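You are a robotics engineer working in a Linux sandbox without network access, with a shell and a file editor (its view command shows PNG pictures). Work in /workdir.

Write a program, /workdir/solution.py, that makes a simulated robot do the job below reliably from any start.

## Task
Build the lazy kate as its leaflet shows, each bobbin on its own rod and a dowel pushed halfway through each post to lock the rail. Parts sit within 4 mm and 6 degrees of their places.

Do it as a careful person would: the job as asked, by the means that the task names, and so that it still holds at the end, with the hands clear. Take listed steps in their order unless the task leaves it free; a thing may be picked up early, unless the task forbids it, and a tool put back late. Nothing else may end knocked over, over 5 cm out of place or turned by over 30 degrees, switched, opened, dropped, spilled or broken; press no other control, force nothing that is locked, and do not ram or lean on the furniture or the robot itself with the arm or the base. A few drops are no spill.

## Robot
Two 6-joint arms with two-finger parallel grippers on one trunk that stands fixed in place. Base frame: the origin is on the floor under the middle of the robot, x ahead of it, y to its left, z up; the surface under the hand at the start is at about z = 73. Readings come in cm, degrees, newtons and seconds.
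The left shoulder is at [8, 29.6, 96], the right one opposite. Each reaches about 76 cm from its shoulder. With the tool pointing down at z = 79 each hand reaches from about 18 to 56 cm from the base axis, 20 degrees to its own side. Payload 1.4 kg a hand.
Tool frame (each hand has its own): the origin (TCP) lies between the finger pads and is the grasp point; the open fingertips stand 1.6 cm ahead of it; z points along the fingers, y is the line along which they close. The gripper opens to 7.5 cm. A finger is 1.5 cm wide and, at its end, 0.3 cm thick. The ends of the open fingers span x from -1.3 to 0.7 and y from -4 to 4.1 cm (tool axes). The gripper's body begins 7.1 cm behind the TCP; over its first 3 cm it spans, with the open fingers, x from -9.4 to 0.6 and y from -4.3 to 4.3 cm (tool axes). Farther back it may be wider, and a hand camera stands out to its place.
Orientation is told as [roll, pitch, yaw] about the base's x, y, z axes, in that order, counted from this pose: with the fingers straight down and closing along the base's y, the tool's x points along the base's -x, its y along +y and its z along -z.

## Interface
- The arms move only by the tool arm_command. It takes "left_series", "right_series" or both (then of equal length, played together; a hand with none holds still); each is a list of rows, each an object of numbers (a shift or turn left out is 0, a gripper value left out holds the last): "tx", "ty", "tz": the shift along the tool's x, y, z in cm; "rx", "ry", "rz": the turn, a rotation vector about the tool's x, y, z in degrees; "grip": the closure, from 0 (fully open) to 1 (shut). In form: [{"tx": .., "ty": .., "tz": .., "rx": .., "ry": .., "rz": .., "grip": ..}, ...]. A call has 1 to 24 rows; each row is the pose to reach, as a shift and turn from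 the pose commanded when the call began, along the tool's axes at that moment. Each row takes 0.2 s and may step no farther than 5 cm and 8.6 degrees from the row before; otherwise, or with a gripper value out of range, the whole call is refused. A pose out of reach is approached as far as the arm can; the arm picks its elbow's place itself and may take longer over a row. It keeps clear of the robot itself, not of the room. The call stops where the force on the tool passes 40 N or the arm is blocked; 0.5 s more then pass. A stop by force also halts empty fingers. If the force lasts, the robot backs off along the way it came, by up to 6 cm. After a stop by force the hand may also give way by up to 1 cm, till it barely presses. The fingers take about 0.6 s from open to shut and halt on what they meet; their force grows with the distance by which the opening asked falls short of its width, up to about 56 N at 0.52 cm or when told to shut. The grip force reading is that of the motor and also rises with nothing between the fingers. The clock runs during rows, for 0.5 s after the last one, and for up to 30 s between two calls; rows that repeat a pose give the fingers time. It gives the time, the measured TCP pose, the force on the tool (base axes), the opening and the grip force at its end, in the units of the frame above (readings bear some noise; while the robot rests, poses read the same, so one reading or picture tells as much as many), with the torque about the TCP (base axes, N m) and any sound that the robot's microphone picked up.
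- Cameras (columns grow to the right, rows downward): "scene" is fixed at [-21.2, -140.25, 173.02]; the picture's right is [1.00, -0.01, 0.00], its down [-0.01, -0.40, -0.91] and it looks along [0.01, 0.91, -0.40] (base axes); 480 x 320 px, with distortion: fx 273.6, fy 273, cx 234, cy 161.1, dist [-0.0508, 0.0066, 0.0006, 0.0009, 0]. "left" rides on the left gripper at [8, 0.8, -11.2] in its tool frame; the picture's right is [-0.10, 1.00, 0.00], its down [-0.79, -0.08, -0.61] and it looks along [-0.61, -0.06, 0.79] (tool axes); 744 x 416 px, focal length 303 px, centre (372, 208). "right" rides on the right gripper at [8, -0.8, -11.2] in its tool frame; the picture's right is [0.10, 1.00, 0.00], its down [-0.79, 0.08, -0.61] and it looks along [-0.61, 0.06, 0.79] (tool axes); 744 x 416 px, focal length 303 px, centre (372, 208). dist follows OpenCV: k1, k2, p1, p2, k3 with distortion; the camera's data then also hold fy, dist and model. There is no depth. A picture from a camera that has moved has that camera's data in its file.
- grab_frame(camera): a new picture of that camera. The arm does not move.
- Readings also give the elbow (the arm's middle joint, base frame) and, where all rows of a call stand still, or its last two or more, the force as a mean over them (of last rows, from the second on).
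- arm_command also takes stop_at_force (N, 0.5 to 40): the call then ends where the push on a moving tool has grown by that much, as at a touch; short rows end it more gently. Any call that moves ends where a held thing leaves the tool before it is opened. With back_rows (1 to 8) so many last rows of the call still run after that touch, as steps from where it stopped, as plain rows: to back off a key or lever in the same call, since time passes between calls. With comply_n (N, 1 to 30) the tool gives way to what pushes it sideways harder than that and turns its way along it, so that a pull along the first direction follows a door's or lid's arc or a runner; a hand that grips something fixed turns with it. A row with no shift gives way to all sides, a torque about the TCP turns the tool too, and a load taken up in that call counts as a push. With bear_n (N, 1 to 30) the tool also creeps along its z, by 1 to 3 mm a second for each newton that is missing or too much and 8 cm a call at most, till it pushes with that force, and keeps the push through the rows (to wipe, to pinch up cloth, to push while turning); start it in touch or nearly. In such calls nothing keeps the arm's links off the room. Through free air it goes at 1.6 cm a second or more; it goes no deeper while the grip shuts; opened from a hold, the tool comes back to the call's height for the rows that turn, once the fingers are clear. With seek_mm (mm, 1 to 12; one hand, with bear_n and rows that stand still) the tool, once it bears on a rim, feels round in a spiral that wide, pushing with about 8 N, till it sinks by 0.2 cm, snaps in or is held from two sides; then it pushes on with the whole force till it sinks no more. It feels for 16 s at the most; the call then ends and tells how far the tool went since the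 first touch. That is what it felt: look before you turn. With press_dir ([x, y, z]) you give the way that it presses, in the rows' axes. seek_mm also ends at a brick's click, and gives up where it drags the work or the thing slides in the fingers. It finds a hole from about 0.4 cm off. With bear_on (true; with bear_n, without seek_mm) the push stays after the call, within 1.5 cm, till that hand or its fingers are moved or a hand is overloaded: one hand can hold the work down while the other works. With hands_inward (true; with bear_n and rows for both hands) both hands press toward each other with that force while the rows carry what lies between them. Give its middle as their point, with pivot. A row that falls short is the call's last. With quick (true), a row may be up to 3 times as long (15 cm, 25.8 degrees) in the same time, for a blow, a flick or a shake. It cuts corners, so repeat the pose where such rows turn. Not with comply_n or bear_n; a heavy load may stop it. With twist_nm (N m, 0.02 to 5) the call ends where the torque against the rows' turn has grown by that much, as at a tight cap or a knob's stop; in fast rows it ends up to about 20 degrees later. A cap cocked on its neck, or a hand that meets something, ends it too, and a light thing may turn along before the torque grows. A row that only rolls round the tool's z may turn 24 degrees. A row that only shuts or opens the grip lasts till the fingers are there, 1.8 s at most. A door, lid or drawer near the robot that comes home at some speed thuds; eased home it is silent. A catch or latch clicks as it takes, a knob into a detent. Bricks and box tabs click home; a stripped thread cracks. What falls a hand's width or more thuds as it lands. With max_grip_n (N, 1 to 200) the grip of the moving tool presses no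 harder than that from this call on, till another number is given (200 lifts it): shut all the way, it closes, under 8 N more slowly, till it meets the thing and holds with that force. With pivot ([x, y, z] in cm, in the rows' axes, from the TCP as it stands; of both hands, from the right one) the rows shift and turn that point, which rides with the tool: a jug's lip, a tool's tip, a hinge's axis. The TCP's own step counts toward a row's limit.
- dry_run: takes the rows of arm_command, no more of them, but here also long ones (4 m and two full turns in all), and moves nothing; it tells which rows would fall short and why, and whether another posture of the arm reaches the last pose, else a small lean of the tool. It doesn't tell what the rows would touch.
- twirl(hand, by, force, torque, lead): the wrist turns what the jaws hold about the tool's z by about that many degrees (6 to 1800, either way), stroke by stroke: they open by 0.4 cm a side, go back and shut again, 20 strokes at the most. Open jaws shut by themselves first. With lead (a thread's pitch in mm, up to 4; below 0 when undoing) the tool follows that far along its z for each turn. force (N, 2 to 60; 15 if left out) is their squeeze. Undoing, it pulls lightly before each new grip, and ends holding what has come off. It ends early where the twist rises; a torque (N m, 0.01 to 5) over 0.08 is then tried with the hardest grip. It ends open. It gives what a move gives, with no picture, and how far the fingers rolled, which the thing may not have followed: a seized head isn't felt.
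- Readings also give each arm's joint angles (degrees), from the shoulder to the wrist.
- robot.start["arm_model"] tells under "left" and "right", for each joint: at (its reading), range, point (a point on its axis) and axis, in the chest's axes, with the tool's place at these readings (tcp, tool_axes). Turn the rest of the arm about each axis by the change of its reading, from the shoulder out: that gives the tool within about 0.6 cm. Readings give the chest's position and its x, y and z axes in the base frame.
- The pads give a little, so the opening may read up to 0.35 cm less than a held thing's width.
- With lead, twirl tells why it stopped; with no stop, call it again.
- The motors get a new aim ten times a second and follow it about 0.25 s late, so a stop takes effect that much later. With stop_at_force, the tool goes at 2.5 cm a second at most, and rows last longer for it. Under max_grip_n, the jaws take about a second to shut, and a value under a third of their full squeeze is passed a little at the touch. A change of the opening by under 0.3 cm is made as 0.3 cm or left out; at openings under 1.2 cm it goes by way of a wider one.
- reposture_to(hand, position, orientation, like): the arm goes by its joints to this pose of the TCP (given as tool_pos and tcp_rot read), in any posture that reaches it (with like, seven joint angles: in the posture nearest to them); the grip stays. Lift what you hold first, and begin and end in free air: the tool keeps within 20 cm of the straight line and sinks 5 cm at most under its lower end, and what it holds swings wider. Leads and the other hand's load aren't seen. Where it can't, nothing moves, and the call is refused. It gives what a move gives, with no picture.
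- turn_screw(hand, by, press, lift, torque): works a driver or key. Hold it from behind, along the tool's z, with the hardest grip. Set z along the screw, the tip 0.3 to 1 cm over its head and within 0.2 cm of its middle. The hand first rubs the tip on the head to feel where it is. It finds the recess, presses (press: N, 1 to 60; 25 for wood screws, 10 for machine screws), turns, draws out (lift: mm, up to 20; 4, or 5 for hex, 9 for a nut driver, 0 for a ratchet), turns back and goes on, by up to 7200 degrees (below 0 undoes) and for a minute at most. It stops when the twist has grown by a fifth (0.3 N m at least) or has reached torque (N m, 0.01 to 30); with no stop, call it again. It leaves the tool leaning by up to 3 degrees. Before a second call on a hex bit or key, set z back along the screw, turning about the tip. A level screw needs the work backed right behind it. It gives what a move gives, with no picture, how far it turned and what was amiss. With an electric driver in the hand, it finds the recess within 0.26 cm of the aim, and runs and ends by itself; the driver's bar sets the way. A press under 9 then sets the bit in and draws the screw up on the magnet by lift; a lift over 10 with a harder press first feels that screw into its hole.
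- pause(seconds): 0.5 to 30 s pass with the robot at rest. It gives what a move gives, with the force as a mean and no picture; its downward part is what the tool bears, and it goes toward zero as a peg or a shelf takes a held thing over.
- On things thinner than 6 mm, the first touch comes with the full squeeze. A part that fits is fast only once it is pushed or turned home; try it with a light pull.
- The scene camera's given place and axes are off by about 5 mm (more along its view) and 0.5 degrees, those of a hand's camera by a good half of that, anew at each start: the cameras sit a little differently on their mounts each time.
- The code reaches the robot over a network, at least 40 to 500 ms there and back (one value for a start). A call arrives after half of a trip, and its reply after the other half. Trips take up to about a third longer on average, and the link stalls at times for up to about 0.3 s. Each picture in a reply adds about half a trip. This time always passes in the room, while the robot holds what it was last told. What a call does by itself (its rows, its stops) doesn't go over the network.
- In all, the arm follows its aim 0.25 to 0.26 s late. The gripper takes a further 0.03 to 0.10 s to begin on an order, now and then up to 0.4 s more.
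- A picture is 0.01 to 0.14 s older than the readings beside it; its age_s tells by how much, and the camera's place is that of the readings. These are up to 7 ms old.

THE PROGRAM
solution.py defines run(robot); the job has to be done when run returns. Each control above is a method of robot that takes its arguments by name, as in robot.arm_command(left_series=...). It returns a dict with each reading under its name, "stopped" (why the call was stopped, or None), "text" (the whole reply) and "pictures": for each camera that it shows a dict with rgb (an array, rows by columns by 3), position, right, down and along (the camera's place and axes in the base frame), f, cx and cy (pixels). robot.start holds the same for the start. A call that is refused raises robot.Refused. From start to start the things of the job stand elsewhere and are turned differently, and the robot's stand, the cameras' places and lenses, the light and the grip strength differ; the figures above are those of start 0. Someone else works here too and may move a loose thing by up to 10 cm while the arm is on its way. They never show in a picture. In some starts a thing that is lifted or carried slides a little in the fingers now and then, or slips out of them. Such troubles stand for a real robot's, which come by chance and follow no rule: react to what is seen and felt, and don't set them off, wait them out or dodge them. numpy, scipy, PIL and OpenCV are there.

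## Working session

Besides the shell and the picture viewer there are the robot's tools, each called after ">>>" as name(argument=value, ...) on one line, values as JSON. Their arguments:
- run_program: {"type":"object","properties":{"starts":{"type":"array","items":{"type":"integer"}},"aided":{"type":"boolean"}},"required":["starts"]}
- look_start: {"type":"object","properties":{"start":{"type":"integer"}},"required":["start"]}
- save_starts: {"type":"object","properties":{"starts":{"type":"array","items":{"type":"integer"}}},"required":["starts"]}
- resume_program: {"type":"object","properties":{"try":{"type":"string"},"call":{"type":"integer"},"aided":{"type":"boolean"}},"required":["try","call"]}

Start 0 reads:
time: 0.0
left_tool_pos: [31.5, 23.95, 99.3]
left_tcp_rot: [0.2, -0.2, -0.3]
left_wrist_force: [-0.8, -0.2, -0.9]
left_moment: [-0.02, 0.01, 0.01]
left_finger_gap: 7.5
left_grip_force: 0.1
left_joint angles: [11.6, 7.1, 0.0, 94.1, 78.7, 90.2, 11.3]
left_elbow: [11.11, 28.89, 122.21]
right_tool_pos: [27.32, -0.45, 96.25]
right_tcp_rot: [0.5, 0.0, 0.2]
right_wrist_force: [-1.0, 0.0, 0.8]
right_moment: [0.02, 0.03, 0.0]
right_finger_gap: 7.5
right_grip_force: 0.0
right_joint angles: [48.8, 26.6, 0.0, 75.6, 77.5, 89.7, 48.6]
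right_elbow: [15.12, -19.6, 119.6]
chest position: [-0.02, -0.0, 95.99]
chest axes: [[1.0, -0.0002, 0.0], [0.0002, 1.0, 0.0], [0.0, 0.0, 1.0]]
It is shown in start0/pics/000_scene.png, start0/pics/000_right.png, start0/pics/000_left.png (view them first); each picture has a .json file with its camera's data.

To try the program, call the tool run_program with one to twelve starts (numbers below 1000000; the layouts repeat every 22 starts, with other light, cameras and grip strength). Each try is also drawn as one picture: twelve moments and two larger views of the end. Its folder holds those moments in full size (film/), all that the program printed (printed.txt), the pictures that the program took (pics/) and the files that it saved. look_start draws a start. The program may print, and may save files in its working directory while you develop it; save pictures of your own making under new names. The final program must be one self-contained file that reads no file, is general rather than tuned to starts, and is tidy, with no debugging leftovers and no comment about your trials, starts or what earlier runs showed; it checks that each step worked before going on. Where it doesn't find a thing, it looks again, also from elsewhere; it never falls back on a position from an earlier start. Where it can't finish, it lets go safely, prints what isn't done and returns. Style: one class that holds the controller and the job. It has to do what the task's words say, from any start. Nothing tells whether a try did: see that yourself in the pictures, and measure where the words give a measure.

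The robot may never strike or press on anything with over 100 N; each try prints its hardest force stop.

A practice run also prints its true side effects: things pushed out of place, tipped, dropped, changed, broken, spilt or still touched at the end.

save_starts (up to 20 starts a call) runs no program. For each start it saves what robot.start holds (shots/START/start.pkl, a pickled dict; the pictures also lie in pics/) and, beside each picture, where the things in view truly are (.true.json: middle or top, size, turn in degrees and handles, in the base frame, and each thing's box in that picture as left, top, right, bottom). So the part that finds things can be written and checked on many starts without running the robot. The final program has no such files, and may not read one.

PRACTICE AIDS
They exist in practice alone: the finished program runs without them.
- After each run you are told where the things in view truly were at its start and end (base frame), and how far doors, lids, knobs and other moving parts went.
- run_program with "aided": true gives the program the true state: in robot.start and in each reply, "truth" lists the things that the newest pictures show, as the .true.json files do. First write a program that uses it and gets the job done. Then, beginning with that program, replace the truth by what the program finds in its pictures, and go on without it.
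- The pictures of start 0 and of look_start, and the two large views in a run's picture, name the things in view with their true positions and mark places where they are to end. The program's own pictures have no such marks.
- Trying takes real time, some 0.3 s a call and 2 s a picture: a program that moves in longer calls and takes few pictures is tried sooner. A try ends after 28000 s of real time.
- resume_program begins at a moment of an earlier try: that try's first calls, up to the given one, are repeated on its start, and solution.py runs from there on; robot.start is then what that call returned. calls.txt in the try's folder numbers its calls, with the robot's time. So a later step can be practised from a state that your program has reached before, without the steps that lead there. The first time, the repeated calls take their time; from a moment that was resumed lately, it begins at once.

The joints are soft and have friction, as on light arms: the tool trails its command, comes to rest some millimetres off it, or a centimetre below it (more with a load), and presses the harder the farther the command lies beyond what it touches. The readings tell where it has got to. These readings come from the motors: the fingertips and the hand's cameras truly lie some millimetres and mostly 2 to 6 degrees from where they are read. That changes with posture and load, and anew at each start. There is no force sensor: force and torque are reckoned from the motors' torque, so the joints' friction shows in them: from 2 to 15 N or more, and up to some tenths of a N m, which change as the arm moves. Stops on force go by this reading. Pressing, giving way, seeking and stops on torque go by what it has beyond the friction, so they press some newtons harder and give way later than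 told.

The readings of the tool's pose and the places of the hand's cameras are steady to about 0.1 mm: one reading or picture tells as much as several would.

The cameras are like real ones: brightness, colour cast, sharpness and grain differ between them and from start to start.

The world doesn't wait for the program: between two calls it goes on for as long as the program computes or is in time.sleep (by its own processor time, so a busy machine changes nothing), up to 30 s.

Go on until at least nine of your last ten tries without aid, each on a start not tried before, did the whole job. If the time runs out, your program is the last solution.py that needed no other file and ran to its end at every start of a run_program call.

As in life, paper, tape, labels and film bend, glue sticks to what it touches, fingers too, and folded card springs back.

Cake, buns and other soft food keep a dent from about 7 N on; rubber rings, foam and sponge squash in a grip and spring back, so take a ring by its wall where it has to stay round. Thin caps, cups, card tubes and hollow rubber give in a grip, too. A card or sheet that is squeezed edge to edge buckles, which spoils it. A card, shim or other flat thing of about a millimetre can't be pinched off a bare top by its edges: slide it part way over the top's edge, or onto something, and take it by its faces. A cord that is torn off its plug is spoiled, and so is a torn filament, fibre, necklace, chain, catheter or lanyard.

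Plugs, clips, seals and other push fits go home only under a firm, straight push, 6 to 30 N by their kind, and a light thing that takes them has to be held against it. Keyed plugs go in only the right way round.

```bash
cd /workdir; ls -laR . | head -60; cat start0/pics/*.json; nproc; free -g; python3 -c "import sys, numpy, scipy, cv2, PIL; print(sys.version, numpy.__version__, scipy.__version__, cv2.__version__, PIL.__version__)"
```

```text
.:
total 16
drwxr-xr-x  4 agent agent 4096 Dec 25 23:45 .
drwxr-xr-x 22 root  root  4096 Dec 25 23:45 ..
drwxr-xr-x  2 agent agent 4096 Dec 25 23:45 pics
drwxr-xr-x  3 agent agent 4096 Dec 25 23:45 start0

./pics:
total 8
drwxr-xr-x 2 agent agent 4096 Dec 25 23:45 .
drwxr-xr-x 4 agent agent 4096 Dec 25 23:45 ..

./start0:
total 12
drwxr-xr-x 3 agent agent 4096 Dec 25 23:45 .
drwxr-xr-x 4 agent agent 4096 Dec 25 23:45 ..
drwxr-xr-x 2 agent agent 4096 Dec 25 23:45 pics

./start0/pics:
total 1076
drwxr-xr-x 2 agent agent   4096 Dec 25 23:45 .
drwxr-xr-x 3 agent agent   4096 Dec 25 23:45 ..
-rw-r--r-- 1 agent agent    195 Jan  1  1970 000_left.json
-rw-r--r-- 1 agent agent 425493 Jan  1  1970 000_left.png
-rw-r--r-- 1 agent agent    196 Jan  1  1970 000_right.json
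-rw-r--r-- 1 agent agent 435541 Jan  1  1970 000_right.png
-rw-r--r-- 1 agent agent    274 Jan  1  1970 000_scene.json
-rw-r--r-- 1 agent agent 215555 Jan  1  1970 000_scene.png
{"position": [23.53, 24.74, 110.41], "right": [0.1033, 0.9946, 0.004], "down": [0.7852, -0.084, 0.6135], "along": [0.6106, -0.0602, -0.7896], "f": 302.9, "cx": 372.0, "cy": 208.0, "age_s": 0.039}{"position": [19.28, -1.35, 107.42], "right": [-0.1009, 0.9949, 0.0084], "down": [0.7877, 0.0747, 0.6115], "along": [0.6077, 0.0684, -0.7912], "f": 302.9, "cx": 372.0, "cy": 208.0, "age_s": 0.037}{"position": [-21.2, -140.25, 173.02], "right": [0.9999, -0.015, 0.0], "down": [-0.0061, -0.4046, -0.9145], "along": [0.0137, 0.9144, -0.4047], "f": 273.6, "cx": 234.0, "cy": 161.1, "fy": 273.0, "dist": [-0.0508, 0.0066, 0.0006, 0.0009, 0], "model": "radial", "age_s": 0.09}2
               total        used        free      shared  buff/cache   available
Mem:               3           0           3           0           0           3
Swap:              0           0           0
3.13.15 (main, Aug  5 2026, 12:25:43) [GCC 15.3.0] 2.3.5 1.16.1 4.12.0 12.3.0
```

View /workdir/start0/pics/000_scene.png

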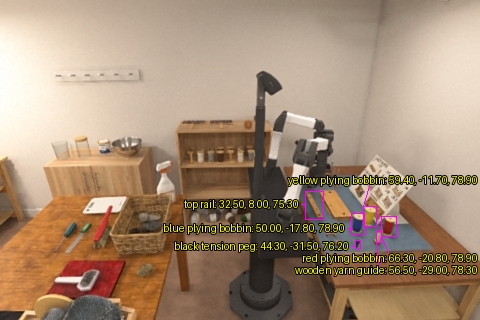

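View /workdir/start0/pics/000_right.png

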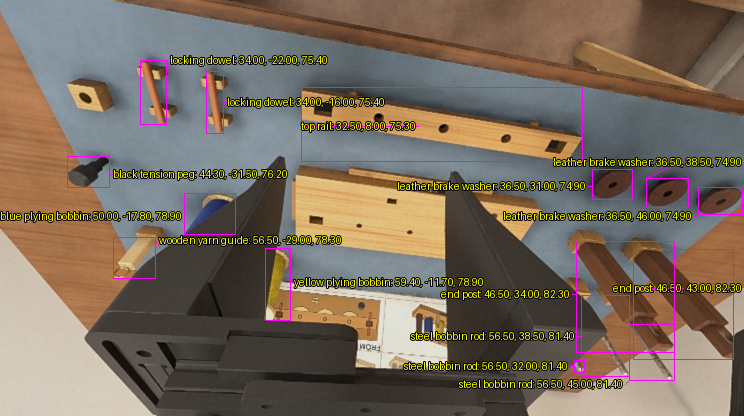

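View /workdir/start0/pics/000_left.png

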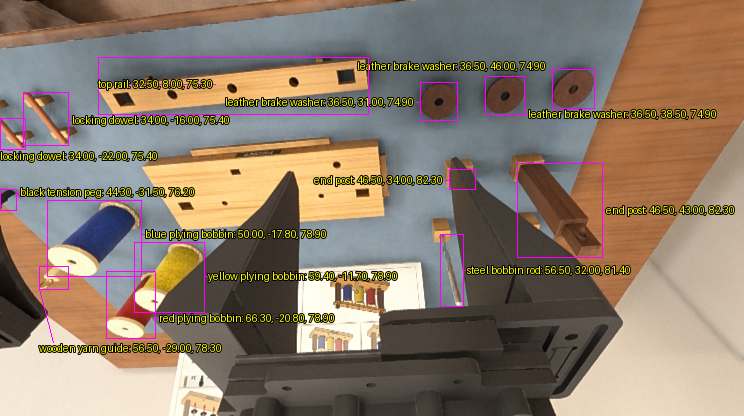

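>>> save_starts(starts=[0,1,2,3,4,5,6,7,8,9,10])

```text
shots/0: start.pkl, pics/000_scene.true.json, pics/000_right.true.json, pics/000_left.true.json
shots/1: start.pkl, pics/000_scene.true.json, pics/000_right.true.json, pics/000_left.true.json
shots/2: start.pkl, pics/000_scene.true.json, pics/000_right.true.json, pics/000_left.true.json
shots/3: start.pkl, pics/000_scene.true.json, pics/000_right.true.json, pics/000_left.true.json
shots/4: start.pkl, pics/000_scene.true.json, pics/000_right.true.json, pics/000_left.true.json
shots/5: start.pkl, pics/000_scene.true.json, pics/000_right.true.json, pics/000_left.true.json
shots/6: start.pkl, pics/000_scene.true.json, pics/000_right.true.json, pics/000_left.true.json
shots/7: start.pkl, pics/000_scene.true.json, pics/000_right.true.json, pics/000_left.true.json
shots/8: start.pkl, pics/000_scene.true.json, pics/000_right.true.json, pics/000_left.true.json
shots/9: start.pkl, pics/000_scene.true.json, pics/000_right.true.json, pics/000_left.true.json
shots/10: start.pkl, pics/000_scene.true.json, pics/000_right.true.json, pics/000_left.true.json
```

>>> look_start(start=1)

```text
time: 0.0
left_tool_pos: [30.59, 25.01, 96.23]
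left_tcp_rot: [-0.3, -0.2, -0.2]
left_wrist_force: [-0.8, 0.2, -0.4]
left_moment: [-0.02, -0.03, -0.03]
left_finger_gap: 7.5
left_grip_force: 0.0
left_joint angles: [9.6, 4.7, 0.0, 103.7, 71.3, 89.7, 9.4]
left_elbow: [10.09, 29.31, 122.29]
right_tool_pos: [26.89, -5.2, 96.21]
right_tcp_rot: [-0.1, -0.2, 0.2]
right_wrist_force: [-0.4, 0.3, 0.2]
right_moment: [0.02, 0.04, 0.02]
right_finger_gap: 7.5
right_grip_force: 0.1
right_joint angles: [44.6, 18.1, 0.0, 87.5, 74.2, 90.2, 44.4]
right_elbow: [13.3, -22.78, 121.1]
chest position: [-0.01, 0.01, 96.01]
chest axes: [[1.0, 0.0, 0.0], [0.0, 1.0, 0.0], [0.0, 0.0, 1.0]]
pictures: runs/002_start1/pics/000_scene.png, runs/002_start1/pics/000_right.png, runs/002_start1/pics/000_left.png
```

```bash
cd /workdir; ls shots/0 shots/0/pics; cat shots/0/pics/000_right.true.json; echo; cat shots/0/pics/000_left.true.json; echo; cat shots/0/pics/000_scene.true.json; python3 -c "
import pickle
d=pickle.load(open('shots/0/start.pkl','rb'))
for k,v in d.items():
    if k=='pictures':
        for c,p in v.items(): print(c,{a:(b if a!='rgb' else b.shape) for a,b in p.items()})
    else: print(k,':',v)
"
```

```text
shots/0:
pics
start.pkl

shots/0/pics:
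000_left.json
000_left.png
000_left.true.json
000_right.json
000_right.png
000_right.true.json
000_scene.json
000_scene.png
000_scene.true.json
{"time_s": 0.0, "things": [{"name": "steel bobbin rod", "centre": [56.5, 45.0, 81.4], "size": [0.8, 0.8, 15.0], "yaw": -90.0, "tilt": 0, "foot_top_z": [73.9, 88.9], "box": [629, 324, 674, 380]}, {"name": "leather brake washer", "centre": [36.5, 46.0, 74.9], "size": [4.2, 4.0, 0.5], "yaw": -90.0, "tilt": 0, "foot_top_z": [74.7, 75.2], "box": [698, 187, 742, 214]}, {"name": "red plying bobbin", "centre": [66.3, -20.8, 78.9], "size": [5.6, 5.3, 10.0], "yaw": -77.0, "tilt": 0, "foot_top_z": [73.9, 83.9]}, {"name": "steel bobbin rod", "centre": [56.5, 38.5, 81.4], "size": [0.8, 0.8, 15.0], "yaw": -90.0, "tilt": 0, "foot_top_z": [73.9, 88.9], "box": [581, 295, 629, 376]}, {"name": "leather brake washer", "centre": [36.5, 38.5, 74.9], "size": [4.2, 4.0, 0.5], "yaw": -90.0, "tilt": 0, "foot_top_z": [74.7, 75.2], "box": [646, 178, 688, 207]}, {"name": "yellow plying bobbin", "centre": [59.4, -11.7, 78.9], "size": [5.6, 5.3, 10.0], "yaw": 57.0, "tilt": 0, "foot_top_z": [73.9, 83.9], "box": [265, 248, 290, 320]}, {"name": "steel bobbin rod", "centre": [56.5, 32.0, 81.4], "size": [0.8, 0.8, 15.0], "yaw": -90.0, "tilt": 0, "foot_top_z": [73.9, 88.9], "box": [574, 360, 584, 372]}, {"name": "leather brake washer", "centre": [36.5, 31.0, 74.9], "size": [4.2, 4.0, 0.5], "yaw": -90.0, "tilt": 0, "foot_top_z": [74.7, 75.2], "box": [592, 169, 632, 199]}, {"name": "blue plying bobbin", "centre": [50.0, -17.8, 78.9], "size": [5.6, 5.3, 10.0], "yaw": 162.0, "tilt": 0, "foot_top_z": [73.9, 83.9], "box": [184, 193, 235, 234]}, {"name": "end post", "centre": [46.5, 43.0, 82.3], "size": [2.8, 2.4, 16.4], "yaw": -90.0, "tilt": 0, "foot_top_z": [74.1, 90.5],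 "box": [633, 249, 733, 359]}, {"name": "locking dowel", "centre": [34.0, -16.0, 75.4], "size": [0.7, 6.4, 0.7], "yaw": -90.0, "tilt": 0, "foot_top_z": [75.1, 75.8], "box": [206, 71, 223, 133]}, {"name": "end post", "centre": [46.5, 34.0, 82.3], "size": [2.8, 2.4, 16.4], "yaw": -90.0, "tilt": 0, "foot_top_z": [74.1, 90.5], "box": [576, 241, 674, 352]}, {"name": "locking dowel", "centre": [34.0, -22.0, 75.4], "size": [0.7, 6.4, 0.7], "yaw": -90.0, "tilt": 0, "foot_top_z": [75.1, 75.8], "box": [140, 60, 166, 124]}, {"name": "top rail", "centre": [32.5, 8.0, 75.3], "size": [30.0, 3.0, 1.2], "yaw": -90.0, "tilt": 0, "foot_top_z": [74.7, 75.9], "box": [301, 87, 582, 161]}, {"name": "wooden yarn guide", "centre": [56.5, -29.0, 78.3], "size": [1.9, 1.4, 8.5], "yaw": -90.0, "tilt": 0, "foot_top_z": [74.1, 82.6], "box": [113, 237, 155, 278]}, {"name": "black tension peg", "centre": [44.3, -31.5, 76.2], "size": [2.2, 2.2, 4.7], "yaw": 7.0, "tilt": 0, "foot_top_z": [73.9, 78.6], "box": [67, 156, 109, 187]}]}
{"time_s": 0.0, "things": [{"name": "steel bobbin rod", "centre": [56.5, 45.0, 81.4], "size": [0.8, 0.8, 15.0], "yaw": -90.0, "tilt": 0, "foot_top_z": [73.9, 88.9]}, {"name": "leather brake washer", "centre": [36.5, 46.0, 74.9], "size": [4.2, 4.0, 0.5], "yaw": -90.0, "tilt": 0, "foot_top_z": [74.7, 75.2], "box": [552, 69, 594, 108]}, {"name": "red plying bobbin", "centre": [66.3, -20.8, 78.9], "size": [5.6, 5.3, 10.0], "yaw": -77.0, "tilt": 0, "foot_top_z": [73.9, 83.9], "box": [106, 271, 155, 338]}, {"name": "steel bobbin rod", "centre": [56.5, 38.5, 81.4], "size": [0.8, 0.8, 15.0], "yaw": -90.0, "tilt": 0, "foot_top_z": [73.9, 88.9]}, {"name": "leather brake washer", "centre": [36.5, 38.5, 74.9], "size": [4.2, 4.0, 0.5], "yaw": -90.0, "tilt": 0, "foot_top_z": [74.7, 75.2], "box":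 [485, 76, 524, 114]}, {"name": "yellow plying bobbin", "centre": [59.4, -11.7, 78.9], "size": [5.6, 5.3, 10.0], "yaw": 57.0, "tilt": 0, "foot_top_z": [73.9, 83.9], "box": [134, 242, 204, 312]}, {"name": "steel bobbin rod", "centre": [56.5, 32.0, 81.4], "size": [0.8, 0.8, 15.0], "yaw": -90.0, "tilt": 0, "foot_top_z": [73.9, 88.9], "box": [440, 234, 463, 306]}, {"name": "leather brake washer", "centre": [36.5, 31.0, 74.9], "size": [4.2, 4.0, 0.5], "yaw": -90.0, "tilt": 0, "foot_top_z": [74.7, 75.2], "box": [420, 82, 457, 120]}, {"name": "blue plying bobbin", "centre": [50.0, -17.8, 78.9], "size": [5.6, 5.3, 10.0], "yaw": 162.0, "tilt": 0, "foot_top_z": [73.9, 83.9], "box": [47, 200, 141, 276]}, {"name": "end post", "centre": [46.5, 43.0, 82.3], "size": [2.8, 2.4, 16.4], "yaw": -90.0, "tilt": 0, "foot_top_z": [74.1, 90.5], "box": [517, 163, 602, 257]}, {"name": "locking dowel", "centre": [34.0, -16.0, 75.4], "size": [0.7, 6.4, 0.7], "yaw": -90.0, "tilt": 0, "foot_top_z": [75.1, 75.8], "box": [23, 92, 68, 145]}, {"name": "end post", "centre": [46.5, 34.0, 82.3], "size": [2.8, 2.4, 16.4], "yaw": -90.0, "tilt": 0, "foot_top_z": [74.1, 90.5], "box": [449, 169, 475, 189]}, {"name": "locking dowel", "centre": [34.0, -22.0, 75.4], "size": [0.7, 6.4, 0.7], "yaw": -90.0, "tilt": 0, "foot_top_z": [75.1, 75.8], "box": [0, 118, 25, 149]}, {"name": "top rail", "centre": [32.5, 8.0, 75.3], "size": [30.0, 3.0, 1.2], "yaw": -90.0, "tilt": 0, "foot_top_z": [74.7, 75.9], "box": [98, 57, 368, 114]}, {"name": "wooden yarn guide", "centre": [56.5, -29.0, 78.3], "size": [1.9, 1.4, 8.5], "yaw": -90.0, "tilt": 0, "foot_top_z": [74.1, 82.6], "box": [39, 266, 68, 289]}, {"name": "black tension peg", "centre": [44.3, -31.5, 76.2], "size": [2.2, 2.2, 4.7], "yaw": 7.0, "tilt": 0, "foot_top_z": [73.9,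 78.6], "box": [0, 189, 16, 210]}]}
{"time_s": 0.0, "things": [{"name": "steel bobbin rod", "centre": [56.5, 45.0, 81.4], "size": [0.8, 0.8, 15.0], "yaw": -90.0, "tilt": 0, "foot_top_z": [73.9, 88.9]}, {"name": "leather brake washer", "centre": [36.5, 46.0, 74.9], "size": [4.2, 4.0, 0.5], "yaw": -90.0, "tilt": 0, "foot_top_z": [74.7, 75.2]}, {"name": "red plying bobbin", "centre": [66.3, -20.8, 78.9], "size": [5.6, 5.3, 10.0], "yaw": -77.0, "tilt": 0, "foot_top_z": [73.9, 83.9], "box": [381, 216, 396, 236]}, {"name": "steel bobbin rod", "centre": [56.5, 38.5, 81.4], "size": [0.8, 0.8, 15.0], "yaw": -90.0, "tilt": 0, "foot_top_z": [73.9, 88.9]}, {"name": "leather brake washer", "centre": [36.5, 38.5, 74.9], "size": [4.2, 4.0, 0.5], "yaw": -90.0, "tilt": 0, "foot_top_z": [74.7, 75.2]}, {"name": "yellow plying bobbin", "centre": [59.4, -11.7, 78.9], "size": [5.6, 5.3, 10.0], "yaw": 57.0, "tilt": 0, "foot_top_z": [73.9, 83.9], "box": [363, 206, 376, 226]}, {"name": "steel bobbin rod", "centre": [56.5, 32.0, 81.4], "size": [0.8, 0.8, 15.0], "yaw": -90.0, "tilt": 0, "foot_top_z": [73.9, 88.9]}, {"name": "leather brake washer", "centre": [36.5, 31.0, 74.9], "size": [4.2, 4.0, 0.5], "yaw": -90.0, "tilt": 0, "foot_top_z": [74.7, 75.2]}, {"name": "blue plying bobbin", "centre": [50.0, -17.8, 78.9], "size": [5.6, 5.3, 10.0], "yaw": 162.0, "tilt": 0, "foot_top_z": [73.9, 83.9], "box": [351, 213, 364, 234]}, {"name": "end post", "centre": [46.5, 43.0, 82.3], "size": [2.8, 2.4, 16.4], "yaw": -90.0, "tilt": 0, "foot_top_z": [74.1, 90.5]}, {"name": "locking dowel", "centre": [34.0, -16.0, 75.4], "size": [0.7, 6.4, 0.7], "yaw": -90.0, "tilt": 0, "foot_top_z": [75.1, 75.8]}, {"name": "end post", "centre": [46.5, 34.0, 82.3], "size": [2.8, 2.4, 16.4], "yaw": -90.0, "tilt": 0, "foot_top_z":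 [74.1, 90.5]}, {"name": "locking dowel", "centre": [34.0, -22.0, 75.4], "size": [0.7, 6.4, 0.7], "yaw": -90.0, "tilt": 0, "foot_top_z": [75.1, 75.8]}, {"name": "top rail", "centre": [32.5, 8.0, 75.3], "size": [30.0, 3.0, 1.2], "yaw": -90.0, "tilt": 0, "foot_top_z": [74.7, 75.9], "box": [305, 191, 323, 219]}, {"name": "wooden yarn guide", "centre": [56.5, -29.0, 78.3], "size": [1.9, 1.4, 8.5], "yaw": -90.0, "tilt": 0, "foot_top_z": [74.1, 82.6], "box": [376, 230, 381, 242]}, {"name": "black tension peg", "centre": [44.3, -31.5, 76.2], "size": [2.2, 2.2, 4.7], "yaw": 7.0, "tilt": 0, "foot_top_z": [73.9, 78.6], "box": [355, 240, 360, 248]}]}stopped : None
text : time: 0.0
left_tool_pos: [31.5, 23.95, 99.3]
left_tcp_rot: [0.2, -0.2, -0.3]
left_wrist_force: [-0.8, -0.2, -0.9]
left_moment: [-0.02, 0.01, 0.01]
left_finger_gap: 7.5
left_grip_force: 0.1
left_joint angles: [11.6, 7.1, 0.0, 94.1, 78.7, 90.2, 11.3]
left_elbow: [11.11, 28.89, 122.21]
right_tool_pos: [27.32, -0.45, 96.25]
right_tcp_rot: [0.5, 0.0, 0.2]
right_wrist_force: [-1.0, 0.0, 0.8]
right_moment: [0.02, 0.03, 0.0]
right_finger_gap: 7.5
right_grip_force: 0.0
right_joint angles: [48.8, 26.6, 0.0, 75.6, 77.5, 89.7, 48.6]
right_elbow: [15.12, -19.6, 119.6]
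chest position: [-0.02, -0.0, 95.99]
chest axes: [[1.0, -0.0002, 0.0], [0.0002, 1.0, 0.0], [0.0, 0.0, 1.0]]
time : 0.0
left_tool_pos : [31.5, 23.95, 99.3]
left_tcp_rot : [0.2, -0.2, -0.3]
left_wrist_force : [-0.8, -0.2, -0.9]
left_moment : [-0.02, 0.01, 0.01]
left_finger_gap : 7.5
left_grip_force : 0.1
left_joint angles : [11.6, 7.1, 0.0, 94.1, 78.7, 90.2, 11.3]
left_elbow : [11.11, 28.89, 122.21]
right_tool_pos : [27.32, -0.45, 96.25]
right_tcp_rot : [0.5, 0.0, 0.2]
right_wrist_force : [-1.0, 0.0, 0.8]
right_moment : [0.02, 0.03, 0.0]
right_finger_gap : 7.5
right_grip_force : 0.0
right_joint angles : [48.8, 26.6, 0.0, 75.6, 77.5, 89.7, 48.6]
right_elbow : [15.12, -19.6, 119.6]
chest position : [-0.02, -0.0, 95.99]
chest axes : [[1.0, -0.0002, 0.0], [0.0002, 1.0, 0.0], [0.0, 0.0, 1.0]]
scene {'position': array([ -21.2 , -140.25,  173.02]), 'right': array([ 0.9999, -0.015 ,  0.    ]), 'down': array([-0.0061, -0.4046, -0.9145]), 'along': array([ 0.0137,  0.9144, -0.4047]), 'f': 273.6, 'cx': 234.0, 'cy': 161.1, 'fy': 273.0, 'dist': array([-0.0508,  0.0066,  0.0006,  0.0009,  0.    ]), 'model': 'radial', 'age_s': 0.09, 'rgb': (320, 480, 3)}
right {'position': array([ 19.28,  -1.35, 107.42]), 'right': array([-0.1009,  0.9949,  0.0084]), 'down': array([0.7877, 0.0747, 0.6115]), 'along': array([ 0.6077,  0.0684, -0.7912]), 'f': 302.9, 'cx': 372.0, 'cy': 208.0, 'age_s': 0.037, 'rgb': (416, 744, 3)}
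left {'position': array([ 23.53,  24.74, 110.41]), 'right': array([0.1033, 0.9946, 0.004 ]), 'down': array([ 0.7852, -0.084 ,  0.6135]), 'along': array([ 0.6106, -0.0602, -0.7896]), 'f': 302.9, 'cx': 372.0, 'cy': 208.0, 'age_s': 0.039, 'rgb': (416, 744, 3)}
arm_model : {'left': {'at': [11.59, 7.05, 0.0, 94.09, 78.73, 90.21, 11.27], 'range': [[-148.0, 173.0], [-88.0, 118.0], [0.0, 0.0], [2.0, 175.0], [-88.0, 88.0], [2.0, 178.0], [-118.0, 118.0]], 'point': [[6.0, 30.0, -4.09], [7.96, 29.6, 0.0], [7.96, 29.6, 0.0], [11.13, 28.94, 26.2], [35.82, 23.88, 27.35], [39.7, 23.09, 19.96], [35.84, 23.89, 16.42]], 'axis': [[0.0, 0.0, -1.0], [0.2009, 0.9796, 0.0], [0.0, 0.0, 0.0], [0.2009, 0.9796, 0.0], [0.2009, 0.9796, 0.0], [0.9796, -0.2009, 0.0023], [-0.003, -0.0032, 1.0]], 'slides': [False, False, False, False, False, False, False], 'tcp': [31.48, 23.96, 3.31], 'tool_axes': [[-1.0, 0.0057, -0.003], [0.0057, 1.0, 0.0032], [0.003, 0.0032, -1.0]]}, 'right': {'at': [48.82, 26.64, 0.0, 75.58, 77.47, 89.65, 48.62], 'range': [[-148.0, 173.0], [-88.0, 118.0], [0.0, 0.0], [2.0, 175.0], [-88.0, 88.0], [2.0, 178.0], [-118.0, 118.0]], 'point': [[6.0, -30.0, -4.09], [7.31, -28.49, 0.0], [7.31, -28.49, 0.0], [15.11, -19.58, 23.6], [31.71, -0.61, 24.28], [34.34, 2.4, 16.9], [31.73, -0.55, 13.35]], 'axis': [[0.0, 0.0, 1.0], [-0.7527, 0.6584, 0.0], [0.0, 0.0, 0.0], [-0.7527, 0.6584, 0.0], [-0.7527, 0.6584, 0.0], [-0.6584, -0.7527, -0.0056], [-0.0009, 0.0082, -1.0]], 'slides': [False, False, False, False, False, False, False], 'tcp': [27.32, -0.46, 0.25], 'tool_axes': [[-1.0, -0.0036, 0.0008], [-0.0036, 1.0, 0.0082], [-0.0009, 0.0082, -1.0]]}}
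```

View /workdir/runs/002_start1/pics/000_right.png

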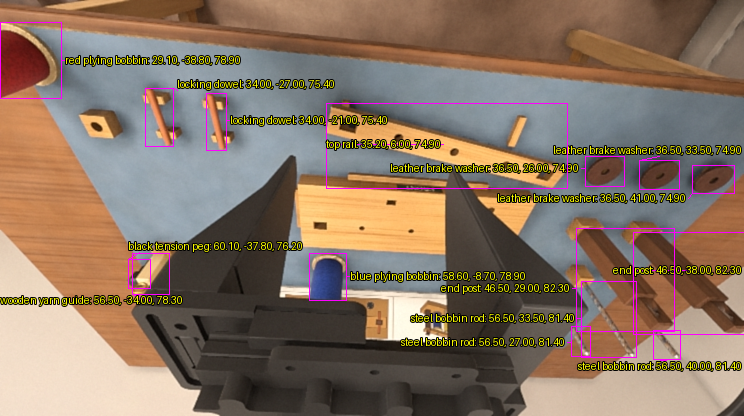

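View /workdir/runs/002_start1/pics/000_left.png

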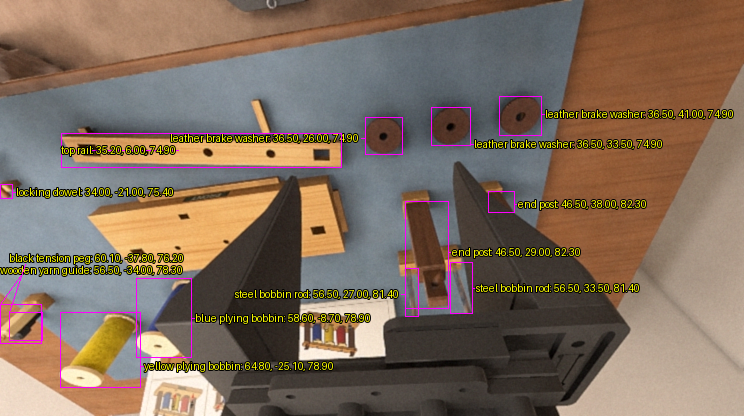

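>>> save_starts(starts=[11,12,13,14,15,16,17,18,19,20,21])

```text
shots/11: start.pkl, pics/000_scene.true.json, pics/000_right.true.json, pics/000_left.true.json
shots/12: start.pkl, pics/000_scene.true.json, pics/000_right.true.json, pics/000_left.true.json
shots/13: start.pkl, pics/000_scene.true.json, pics/000_right.true.json, pics/000_left.true.json
shots/14: start.pkl, pics/000_scene.true.json, pics/000_right.true.json, pics/000_left.true.json
shots/15: start.pkl, pics/000_scene.true.json, pics/000_right.true.json, pics/000_left.true.json
shots/16: start.pkl, pics/000_scene.true.json, pics/000_right.true.json, pics/000_left.true.json
shots/17: start.pkl, pics/000_scene.true.json, pics/000_right.true.json, pics/000_left.true.json
shots/18: start.pkl, pics/000_scene.true.json, pics/000_right.true.json, pics/000_left.true.json
shots/19: start.pkl, pics/000_scene.true.json, pics/000_right.true.json, pics/000_left.true.json
shots/20: start.pkl, pics/000_scene.true.json, pics/000_right.true.json, pics/000_left.true.json
shots/21: start.pkl, pics/000_scene.true.json, pics/000_right.true.json, pics/000_left.true.json
```

```bash
cd /workdir; cat > tab.py <<'E'
import json,pickle,sys
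for s in range(22):
    try: t=json.load(open(f'shots/{s}/pics/000_scene.true.json'))
    except Exception as e: continue
    d=pickle.load(open(f'shots/{s}/start.pkl','rb'))
    print('== start',s,d['left_tool_pos'],d['right_tool_pos'],d['chest position'],d['scene']['position'])
    for x in sorted(t['things'],key=lambda x:(x['name'],x['centre'][1])):
        print('  ',x['name'],x['centre'],x['yaw'],x['tilt'],x['foot_top_z'], {k:v for k,v in x.items() if k not in('name','centre','yaw','tilt','foot_top_z','size','box')})
E
python3 tab.py | head -120
```

```text
Traceback (most recent call last):
  File "/workdir/tab.py", line 6, in <module>
    print('== start',s,d['left_tool_pos'],d['right_tool_pos'],d['chest position'],d['scene']['position'])
                                                                                  ~^^^^^^^^^
KeyError: 'scene'
```

```bash
cd /workdir; cat > tab.py <<'E'
import json,pickle,sys
for s in range(22):
    t=json.load(open(f'shots/{s}/pics/000_scene.true.json'))
    d=pickle.load(open(f'shots/{s}/start.pkl','rb'))
    print('== start',s,d['left_tool_pos'],d['right_tool_pos'],d['chest position'],d['pictures']['scene']['position'])
    by={}
    for x in sorted(t['things'],key=lambda x:(x['name'],x['centre'][1])):
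        by.setdefault(x['name'],[]).append(f"{x['centre']}y{x['yaw']:.0f}"+(f"t{x['tilt']}" if x['tilt'] else ''))
    print('   '+' | '.join(k.split()[0][:3]+k.split()[-1][:4]+' '+' '.join(v) for k,v in by.items()).replace(', ',','))
E
python3 tab.py
```

```text
== start 0 [31.5, 23.95, 99.3] [27.32, -0.45, 96.25] [-0.02, -0.0, 95.99] [ -21.2  -140.25  173.02]
   blapeg [44.3,-31.5,76.2]y7 | blubobb [50.0,-17.8,78.9]y162 | endpost [46.5,34.0,82.3]y-90 [46.5,43.0,82.3]y-90 | leawash [36.5,31.0,74.9]y-90 [36.5,38.5,74.9]y-90 [36.5,46.0,74.9]y-90 | locdowe [34.0,-22.0,75.4]y-90 [34.0,-16.0,75.4]y-90 | redbobb [66.3,-20.8,78.9]y-77 | sterod [56.5,32.0,81.4]y-90 [56.5,38.5,81.4]y-90 [56.5,45.0,81.4]y-90 | toprail [32.5,8.0,75.3]y-90 | wooguid [56.5,-29.0,78.3]y-90 | yelbobb [59.4,-11.7,78.9]y57
== start 1 [30.59, 25.01, 96.23] [26.89, -5.2, 96.21] [-0.01, 0.01, 96.01] [-200.57 -223.54  228.31]
   blapeg [60.1,-37.8,76.2]y-129 | blubobb [58.6,-8.7,78.9]y-38 | endpost [46.5,29.0,82.3]y-90 [46.5,38.0,82.3]y-90 | leawash [36.5,26.0,74.9]y-90 [36.5,33.5,74.9]y-90 [36.5,41.0,74.9]y-90 | locdowe [34.0,-27.0,75.4]y-90 [34.0,-21.0,75.4]y-90 | redbobb [29.1,-38.8,78.9]y120 | sterod [56.5,27.0,81.4]y-90 [56.5,33.5,81.4]y-90 [56.5,40.0,81.4]y-90 | toprail [35.2,6.0,74.9]y-101t2 | wooguid [56.5,-34.0,78.3]y-90 | yelbobb [64.8,-25.1,78.9]y23
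== start 2 [22.49, 49.77, 100.27] [28.74, -41.77, 96.01] [-0.01, -0.01, 95.99] [-180.65 -134.01  228.13]
   blubobb [53.3,-11.5,78.9]y-48 | bobyarn [-6.9,72.4,77.9]y30 | drospin [-10.3,77.4,108.4]y-90t11 [-0.7,77.4,108.4]y90t11 | endpost [41.5,24.0,82.3]y-90 | leawash [31.5,21.0,74.9]y-90 [31.5,28.5,74.9]y-90 [31.5,36.0,74.9]y-90 | locdowe [29.0,-32.0,75.4]y-90 [29.0,-26.0,75.4]y-90 | redbobb [44.7,-40.2,78.9]y-109 | sterod [51.5,35.0,81.4]y-90 | toprail [27.3,2.7,75.1]y105t2 | wooguid [51.5,-39.0,78.3]y-90 | yelbobb [34.4,-53.9,75.7]y171t90
== start 3 [28.37, 27.26, 96.25] [26.94, -4.15, 96.27] [-0.01, 0.0, 96.0] [  2.27   0.49 148.68]
   blapeg [28.5,-30.0,76.2]y24 | blubobb [55.5,-19.1,78.9]y27 | endpost [46.5,34.0,82.3]y-90 [46.5,43.0,82.3]y-90 | leawash [36.5,31.0,74.9]y-90 [36.5,38.5,74.9]y-90 [36.5,46.0,74.9]y-90 | locdowe [34.0,-22.0,75.4]y-90 [34.0,-16.0,75.4]y-90 | redbobb [46.7,-21.0,78.9]y179 | sterod [56.5,32.0,81.4]y-90 [56.5,38.5,81.4]y-90 [56.5,45.0,81.4]y-90 | toprail [32.5,8.0,75.3]y-90 | wooguid [56.5,-29.0,78.3]y-90 | yelbobb [65.3,-22.0,78.9]y66
== start 4 [31.62, 23.84, 102.74] [27.29, 0.7, 96.27] [0.0, -0.01, 96.0] [ -75.41 -139.16  184.89]
   blapeg [59.1,-33.8,76.2]y-47 | blubobb [49.3,-16.2,78.9]y136 | endpost [41.5,34.0,82.3]y-90 [41.5,43.0,82.3]y-90 | leawash [31.5,31.0,74.9]y-90 [31.5,38.5,74.9]y-90 [31.5,46.0,74.9]y-90 | locdowe [29.0,-22.0,75.4]y-90 [29.0,-16.0,75.4]y-90 | redbobb [60.0,-24.0,78.9]y136 | sterod [51.5,32.0,81.4]y-90 [51.5,38.5,81.4]y-90 [51.5,45.0,81.4]y-90 | toprail [23.2,8.7,74.5]y93 | wooguid [51.5,-29.0,78.3]y-90 | yelbobb [41.1,-32.2,78.9]y87
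== start 5 [35.58, 22.23, 96.22] [31.99, -9.44, 96.25] [-0.0, -0.02, 96.0] [ -89.75 -242.86  153.12]
   blapeg [66.1,-32.3,76.2]y-3 | blubobb [59.0,-12.7,78.9]y-14 | endpost [46.5,24.0,82.3]y-90 [46.5,33.0,82.3]y-90 | leawash [36.5,21.0,74.9]y-90 [36.5,28.5,74.9]y-90 [36.5,36.0,74.9]y-90 | locdowe [34.0,-32.0,75.4]y-90 [34.0,-26.0,75.4]y-90 | redbobb [48.6,-53.1,75.7]y174t90 | sterod [56.5,22.0,81.4]y-90 [56.5,28.5,81.4]y-90 [56.5,35.0,81.4]y-90 | toprail [29.9,-6.4,74.9]y-100t2 | wooguid [56.5,-39.0,78.3]y-90 | yelbobb [62.6,-40.5,78.9]y1
== start 6 [33.36, 21.32, 98.31] [28.28, -42.82, 95.9] [0.0, -0.02, 95.99] [  2.17  -0.99 148.64]
   blapeg [57.5,-33.2,76.2]y5 | blubobb [53.8,-19.9,78.9]y-46 | endpost [41.5,24.0,82.3]y-90 [41.5,33.0,82.3]y-90 | lazbase [41.5,-2.0,75.1]y-90 | leawash [31.5,21.0,74.9]y-90 [31.5,28.5,74.9]y-90 [31.5,36.0,74.9]y-90 | locdowe [29.0,-32.0,75.4]y-90 [29.0,-26.0,75.4]y-90 | redbobb [37.7,-39.7,78.9]y-58 | sterod [51.5,22.0,81.4]y-90 [51.5,28.5,81.4]y-90 | toprail [27.5,-2.0,75.3]y-90 | wooguid [51.5,-39.0,78.3]y-90 | yelbobb [27.6,-43.0,78.9]y131
== start 7 [32.91, 28.6, 99.31] [27.25, -3.38, 96.21] [0.0, 0.0, 96.0] [ -87.6  -114.03  228.28]
   blapeg [56.8,-29.5,76.2]y-155 | blubobb [48.0,-22.8,78.9]y-113 | endpost [46.5,29.0,82.3]y-90 [46.5,38.0,82.3]y-90 | leawash [36.5,26.0,74.9]y-90 [36.5,33.5,74.9]y-90 [36.5,41.0,74.9]y-90 | locdowe [34.0,-27.0,75.4]y-90 [34.0,-21.0,75.4]y-90 | redbobb [50.3,-36.4,78.9]y42 | sterod [56.5,27.0,81.4]y-90 [56.5,33.5,81.4]y-90 [56.5,40.0,81.4]y-90 | toprail [32.5,3.0,75.3]y-90 | wooguid [56.5,-34.0,78.3]y-90 | yelbobb [30.4,-36.0,78.9]y-107
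== start 8 [24.65, 47.75, 96.12] [30.65, -13.49, 100.79] [-0.02, 0.02, 96.01] [ -36.53 -208.56  152.84]
   blapeg [57.5,-25.0,76.2]y-56 | blubobb [46.6,-29.2,78.9]y-80 | endpost [46.5,19.0,82.3]y-90 [46.5,28.0,82.3]y-90 | leawash [36.5,16.0,74.9]y-90 [36.5,23.5,74.9]y-90 [36.5,31.0,74.9]y-90 | locdowe [34.0,-37.0,75.4]y-90 [34.0,-31.0,75.4]y-90 | redbobb [55.2,-58.8,75.7]y5t90 | sterod [56.5,17.0,81.4]y-90 [56.5,23.5,81.4]y-90 [56.5,30.0,81.4]y-90 | toprail [34.1,-11.7,75.1]y77t2 | wooguid [56.5,-44.0,78.3]y-90 | yelbobb [60.1,-17.8,78.9]y84
== start 9 [28.04, 28.0, 96.23] [27.32, 0.38, 98.34] [-0.0, 0.02, 96.0] [ -66.04 -226.57  169.63]
   blapeg [32.1,-3.2,76.2]y124 | blubobb [24.1,-34.3,78.9]y-25 | endpost [41.5,29.0,82.3]y-90 [41.5,38.0,82.3]y-90 | leawash [31.5,26.0,74.9]y-90 [31.5,33.5,74.9]y-90 [31.5,41.0,74.9]y-90 | locdowe [29.0,-27.0,75.4]y-90 [29.0,-21.0,75.4]y-90 | redbobb [43.2,-31.1,78.9]y170 | sterod [51.5,27.0,81.4]y-90 [51.5,33.5,81.4]y-90 [51.5,40.0,81.4]y-90 | toprail [26.6,6.4,75.3]y90 | wooguid [51.5,-34.0,78.3]y-90 | yelbobb [61.0,-23.2,78.9]y142
== start 10 [34.81, 18.95, 96.2] [31.59, -11.22, 96.21] [0.02, -0.01, 96.0] [-152.04 -126.12  171.31]
   blapeg [49.5,-46.2,75.3]y-29 | blubobb [60.6,-30.1,78.9]y-138 | endpost [46.5,24.0,82.3]y-90 [46.5,33.0,82.3]y-90 | leawash [36.5,21.0,74.9]y-90 [36.5,28.5,74.9]y-90 [36.5,36.0,74.9]y-90 | locdowe [34.0,-32.0,75.4]y-90 [34.0,-26.0,75.4]y-90 | redbobb [32.6,-44.8,78.9]y-167 | sterod [56.5,22.0,81.4]y-90 [56.5,28.5,81.4]y-90 [56.5,35.0,81.4]y-90 | toprail [32.5,-6.6,75.1]y110t2 | wooguid [56.5,-39.0,78.3]y-90 | yelbobb [59.3,6.4,78.9]y-140
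== start 11 [29.3, 33.79, 96.23] [30.84, -37.31, 96.04] [-0.01, 0.0, 96.02] [ -45.92 -116.95  227.69]
   blapeg [37.2,-4.0,76.2]y66 | blubobb [65.2,-24.6,78.9]y-66 | endpost [46.5,34.0,82.3]y-90 [46.5,43.0,82.3]y-90 | lazbase [46.5,8.0,75.1]y-90 | leawash [36.5,31.0,74.9]y-90 [36.5,38.5,74.9]y-90 [36.5,46.0,74.9]y-90 | locdowe [34.0,-22.0,75.4]y-90 [34.0,-16.0,75.4]y-90 | redbobb [53.1,-22.3,78.9]y120 | sterod [56.5,32.0,81.4]y-90 [56.5,38.5,81.4]y-90 | toprail [41.3,-11.3,74.5]y-177 | wooguid [56.5,-29.0,78.3]y-90 | yelbobb [57.5,5.5,78.9]y128
== start 12 [29.41, 40.5, 96.25] [31.33, -35.66, 95.88] [0.0, 0.01, 96.0] [-100.44 -178.6   149.55]
   blapeg [38.9,-5.9,76.2]y-88 | blubobb [39.7,-21.9,78.9]y93 | endpost [46.5,39.0,82.3]y-90 [46.5,48.0,82.3]y-90 | lazbase [46.5,13.0,75.1]y-90 | leawash [36.5,36.0,74.9]y-90 [36.5,43.5,74.9]y-90 [36.5,51.0,74.9]y-90 | locdowe [34.0,-17.0,75.4]y-90 [34.0,-11.0,75.4]y-90 | redbobb [49.6,-28.0,78.9]y-114 | sterod [56.5,37.0,81.4]y-90 [56.5,43.5,81.4]y-90 [56.5,50.0,81.4]y-90 | toprail [33.1,11.7,75.3]y-100 | yelbobb [50.8,-12.7,78.9]y146
== start 13 [32.05, 23.05, 96.26] [27.34, -0.37, 96.27] [0.0, 0.0, 96.01] [ -37.7  -187.59  192.63]
   blapeg [27.5,-19.1,76.2]y-44 | blubobb [63.1,-35.9,78.9]y-88 | endpost [46.5,29.0,82.3]y-90 [46.5,38.0,82.3]y-90 | leawash [36.5,26.0,74.9]y-90 [36.5,33.5,74.9]y-90 [36.5,41.0,74.9]y-90 | locdowe [34.0,-27.0,75.4]y-90 [34.0,-21.0,75.4]y-90 | redbobb [44.0,-33.0,78.9]y-94 | sterod [56.5,27.0,81.4]y-90 [56.5,33.5,81.4]y-90 [56.5,40.0,81.4]y-90 | toprail [32.5,3.0,75.3]y-90 | wooguid [56.5,-34.0,78.3]y-90 | yelbobb [34.1,-47.5,75.7]y-12t90
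== start 14 [31.18, 12.35, 96.23] [35.42, -17.42, 96.22] [0.02, 0.02, 95.99] [ -42.08 -192.72  175.73]
   blapeg [58.2,-43.5,76.2]y167 | blubobb [23.4,-42.3,78.9]y179 | endpost [41.5,19.0,82.3]y-90 [41.5,28.0,82.3]y-90 | leawash [31.5,16.0,74.9]y-90 [31.5,23.5,74.9]y-90 [31.5,31.0,74.9]y-90 | locdowe [29.0,-37.0,75.4]y-90 [29.0,-31.0,75.4]y-90 | redbobb [39.7,-46.7,78.9]y-23 | sterod [51.5,17.0,81.4]y-90 [51.5,23.5,81.4]y-90 [51.5,30.0,81.4]y-90 | toprail [27.5,-7.0,75.3]y-90 | wooguid [51.5,-44.0,78.3]y-90 | yelbobb [43.9,-31.7,78.9]y-123
== start 15 [33.04, 21.99, 96.23] [27.04, -4.61, 96.22] [0.01, -0.01, 96.01] [ -46.94 -166.91  217.99]
   blapeg [32.5,-36.7,76.2]y16 | blubobb [50.5,-28.8,78.9]y-2 | endpost [46.5,24.0,82.3]y-90 [46.5,33.0,82.3]y-90 | leawash [36.5,21.0,74.9]y-90 [36.5,28.5,74.9]y-90 [36.5,36.0,74.9]y-90 | locdowe [34.0,-32.0,75.4]y-90 [34.0,-26.0,75.4]y-90 | redbobb [58.4,-29.8,78.9]y9 | sterod [56.5,22.0,81.4]y-90 [56.5,28.5,81.4]y-90 [56.5,35.0,81.4]y-90 | toprail [29.3,-6.2,74.9]y-91t15 | wooguid [56.5,-39.0,78.3]y-90 | yelbobb [59.8,-17.1,78.9]y80
== start 16 [32.49, 22.54, 96.2] [27.66, -43.69, 99.76] [-0.01, 0.0, 96.01] [-112.82 -152.58  175.27]
   blapeg [58.7,-43.8,76.2]y-86 | blubobb [46.8,-54.0,75.7]y0t90 | endpost [46.5,24.0,82.3]y-90 [46.5,33.0,82.3]y-90 | lazbase [46.5,-2.0,75.1]y-90 | leawash [36.5,21.0,74.9]y-90 [36.5,28.5,74.9]y-90 [36.5,36.0,74.9]y-90 | locdowe [34.0,-32.0,75.4]y-90 [34.0,-26.0,75.4]y-90 | redbobb [29.4,-39.4,78.9]y-36 | sterod [56.5,22.0,81.4]y-90 [56.5,28.5,81.4]y-90 | toprail [32.5,-2.0,75.3]y-90 | wooguid [56.5,-39.0,78.3]y-90 | yelbobb [44.2,-30.0,78.9]y166
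== start 17 [31.22, 24.34, 96.21] [27.29, -0.7, 96.25] [-0.0, 0.01, 96.01] [ -90.77 -155.69  172.26]
   blapeg [33.0,-50.5,74.1]y-12t90 | blubobb [61.3,-24.1,78.9]y-36 | endpost [41.5,34.0,82.3]y-90 [41.5,43.0,82.3]y-90 | leawash [31.5,31.0,74.9]y-90 [31.5,38.5,74.9]y-90 [31.5,46.0,74.9]y-90 | locdowe [29.0,-22.0,75.4]y-90 [29.0,-16.0,75.4]y-90 | redbobb [44.7,-26.0,78.9]y45 | sterod [51.5,32.0,81.4]y-90 [51.5,38.5,81.4]y-90 [51.5,45.0,81.4]y-90 | toprail [27.6,4.2,75.1]y-111t2 | wooguid [51.5,-29.0,78.3]y-90 | yelbobb [52.9,-14.8,78.9]y176
== start 18 [33.59, 20.99, 96.22] [29.15, -41.34, 100.66] [-0.0, -0.0, 95.98] [-164.14 -156.03  198.23]
   blapeg [35.9,-38.7,76.2]y-13 | blubobb [52.8,-48.7,75.7]y165t90 | bluboar [55.5,3.0,74.9]y-90 | endpost [46.5,29.0,82.3]y-90 [46.5,38.0,82.3]y-90 | lazbase [46.5,3.0,75.1]y-90 | leawash [36.5,26.0,74.9]y-90 [36.5,33.5,74.9]y-90 [36.5,41.0,74.9]y-90 | locdowe [34.0,-27.0,75.4]y-90 [34.0,-21.0,75.4]y-90 | redbobb [64.5,-36.2,78.9]y-105 | sterod [56.5,27.0,81.4]y-90 | toprail [32.5,3.0,75.3]y-90 | wooguid [56.5,-34.0,78.3]y-90 | yelbobb [50.8,-23.3,78.9]y-7
== start 19 [29.07, 16.46, 102.12] [31.47, -11.15, 99.19] [-0.01, 0.01, 96.0] [ -60.24 -119.96  229.86]
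   blapeg [44.8,-38.4,76.2]y88 | blubobb [65.4,-36.6,78.9]y-36 | endpost [46.5,24.0,82.3]y-90 [46.5,33.0,82.3]y-90 | leawash [36.5,21.0,74.9]y-90 [36.5,28.5,74.9]y-90 [36.5,36.0,74.9]y-90 | locdowe [34.0,-32.0,75.4]y-90 [34.0,-26.0,75.4]y-90 | redbobb [47.0,-27.9,78.9]y-3 | sterod [56.5,22.0,81.4]y-90 [56.5,28.5,81.4]y-90 [56.5,35.0,81.4]y-90 | toprail [32.5,-2.0,75.3]y-90 | wooguid [56.5,-39.0,78.3]y-90 | yelbobb [58.8,-6.5,78.9]y-45
== start 20 [28.42, 27.57, 101.65] [27.21, -1.98, 96.29] [-0.0, -0.02, 96.01] [-173.5  -224.72  232.14]
   blubobb [46.8,-14.6,78.9]y-68 | endpost [46.5,34.0,82.3]y-90 [46.5,43.0,82.3]y-90 | lazbase [46.5,8.0,75.1]y-90 | leawash [36.5,31.0,74.9]y-90 [36.5,38.5,74.9]y-90 [36.5,46.0,74.9]y-90 | locdowe [34.0,-22.0,75.4]y-90 [34.0,-16.0,75.4]y-90 | redbobb [35.3,-11.2,78.9]y-93 | sterod [56.5,32.0,81.4]y-90 [56.5,38.5,81.4]y-90 [56.5,45.0,81.4]y-90 | toprail [36.9,8.5,74.5]y93 | wooguid [56.5,-29.0,78.3]y-90 | yelbobb [64.1,-25.8,78.9]y23
== start 21 [30.14, 25.56, 100.93] [27.01, -4.78, 98.78] [-0.0, 0.0, 95.99] [ -53.06 -114.9   232.51]
   blapeg [28.1,-28.0,76.2]y-71 | blubobb [48.4,-19.2,78.9]y-46 | endpost [46.5,29.0,82.3]y-90 [46.5,38.0,82.3]y-90 | leawash [36.5,26.0,74.9]y-90 [36.5,33.5,74.9]y-90 [36.5,41.0,74.9]y-90 | locdowe [34.0,-27.0,75.4]y-90 [34.0,-21.0,75.4]y-90 | redbobb [42.0,-35.7,78.9]y115 | sterod [56.5,27.0,81.4]y-90 [56.5,33.5,81.4]y-90 [56.5,40.0,81.4]y-90 | toprail [32.5,-1.7,75.1]y-76t2 | wooguid [56.5,-34.0,78.3]y-90 | yelbobb [63.0,-30.3,78.9]y-27
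```

```bash
cd /workdir; mkdir -p v; cat > mont.py <<'E'
import sys,cv2,numpy as np
def mont(paths,out,cols=2,scale=1.0):
    ims=[cv2.imread(p) for p in paths]
    ims=[cv2.resize(i,None,fx=scale,fy=scale,interpolation=cv2.INTER_CUBIC if scale>1 else cv2.INTER_AREA) for i in ims]
    h=max(i.shape[0] for i in ims); w=max(i.shape[1] for i in ims)
    rows=(len(ims)+cols-1)//cols
    M=np.zeros((rows*h,cols*w,3),np.uint8)
    for k,i in enumerate(ims):
        r,c=divmod(k,cols); M[r*h:r*h+i.shape[0],c*w:c*w+i.shape[1]]=i
        cv2.putText(M,paths[k].split('/')[-1][:-4] if 'shots' not in paths[k] else paths[k].split('/')[1],(c*w+4,r*h+14),0,0.45,(0,255,0),1)
    cv2.imwrite(out,M)
if __name__=='__main__':
    mont(sys.argv[4:],sys.argv[1],int(sys.argv[2]),float(sys.argv[3]))
E
python3 mont.py v/a.png 2 1 shots/{2,6,10,11,15,17}/pics/000_right.png; python3 mont.py v/b.png 2 1.5 shots/{3,6}/pics/000_scene.png
```

```text
(no output)
```

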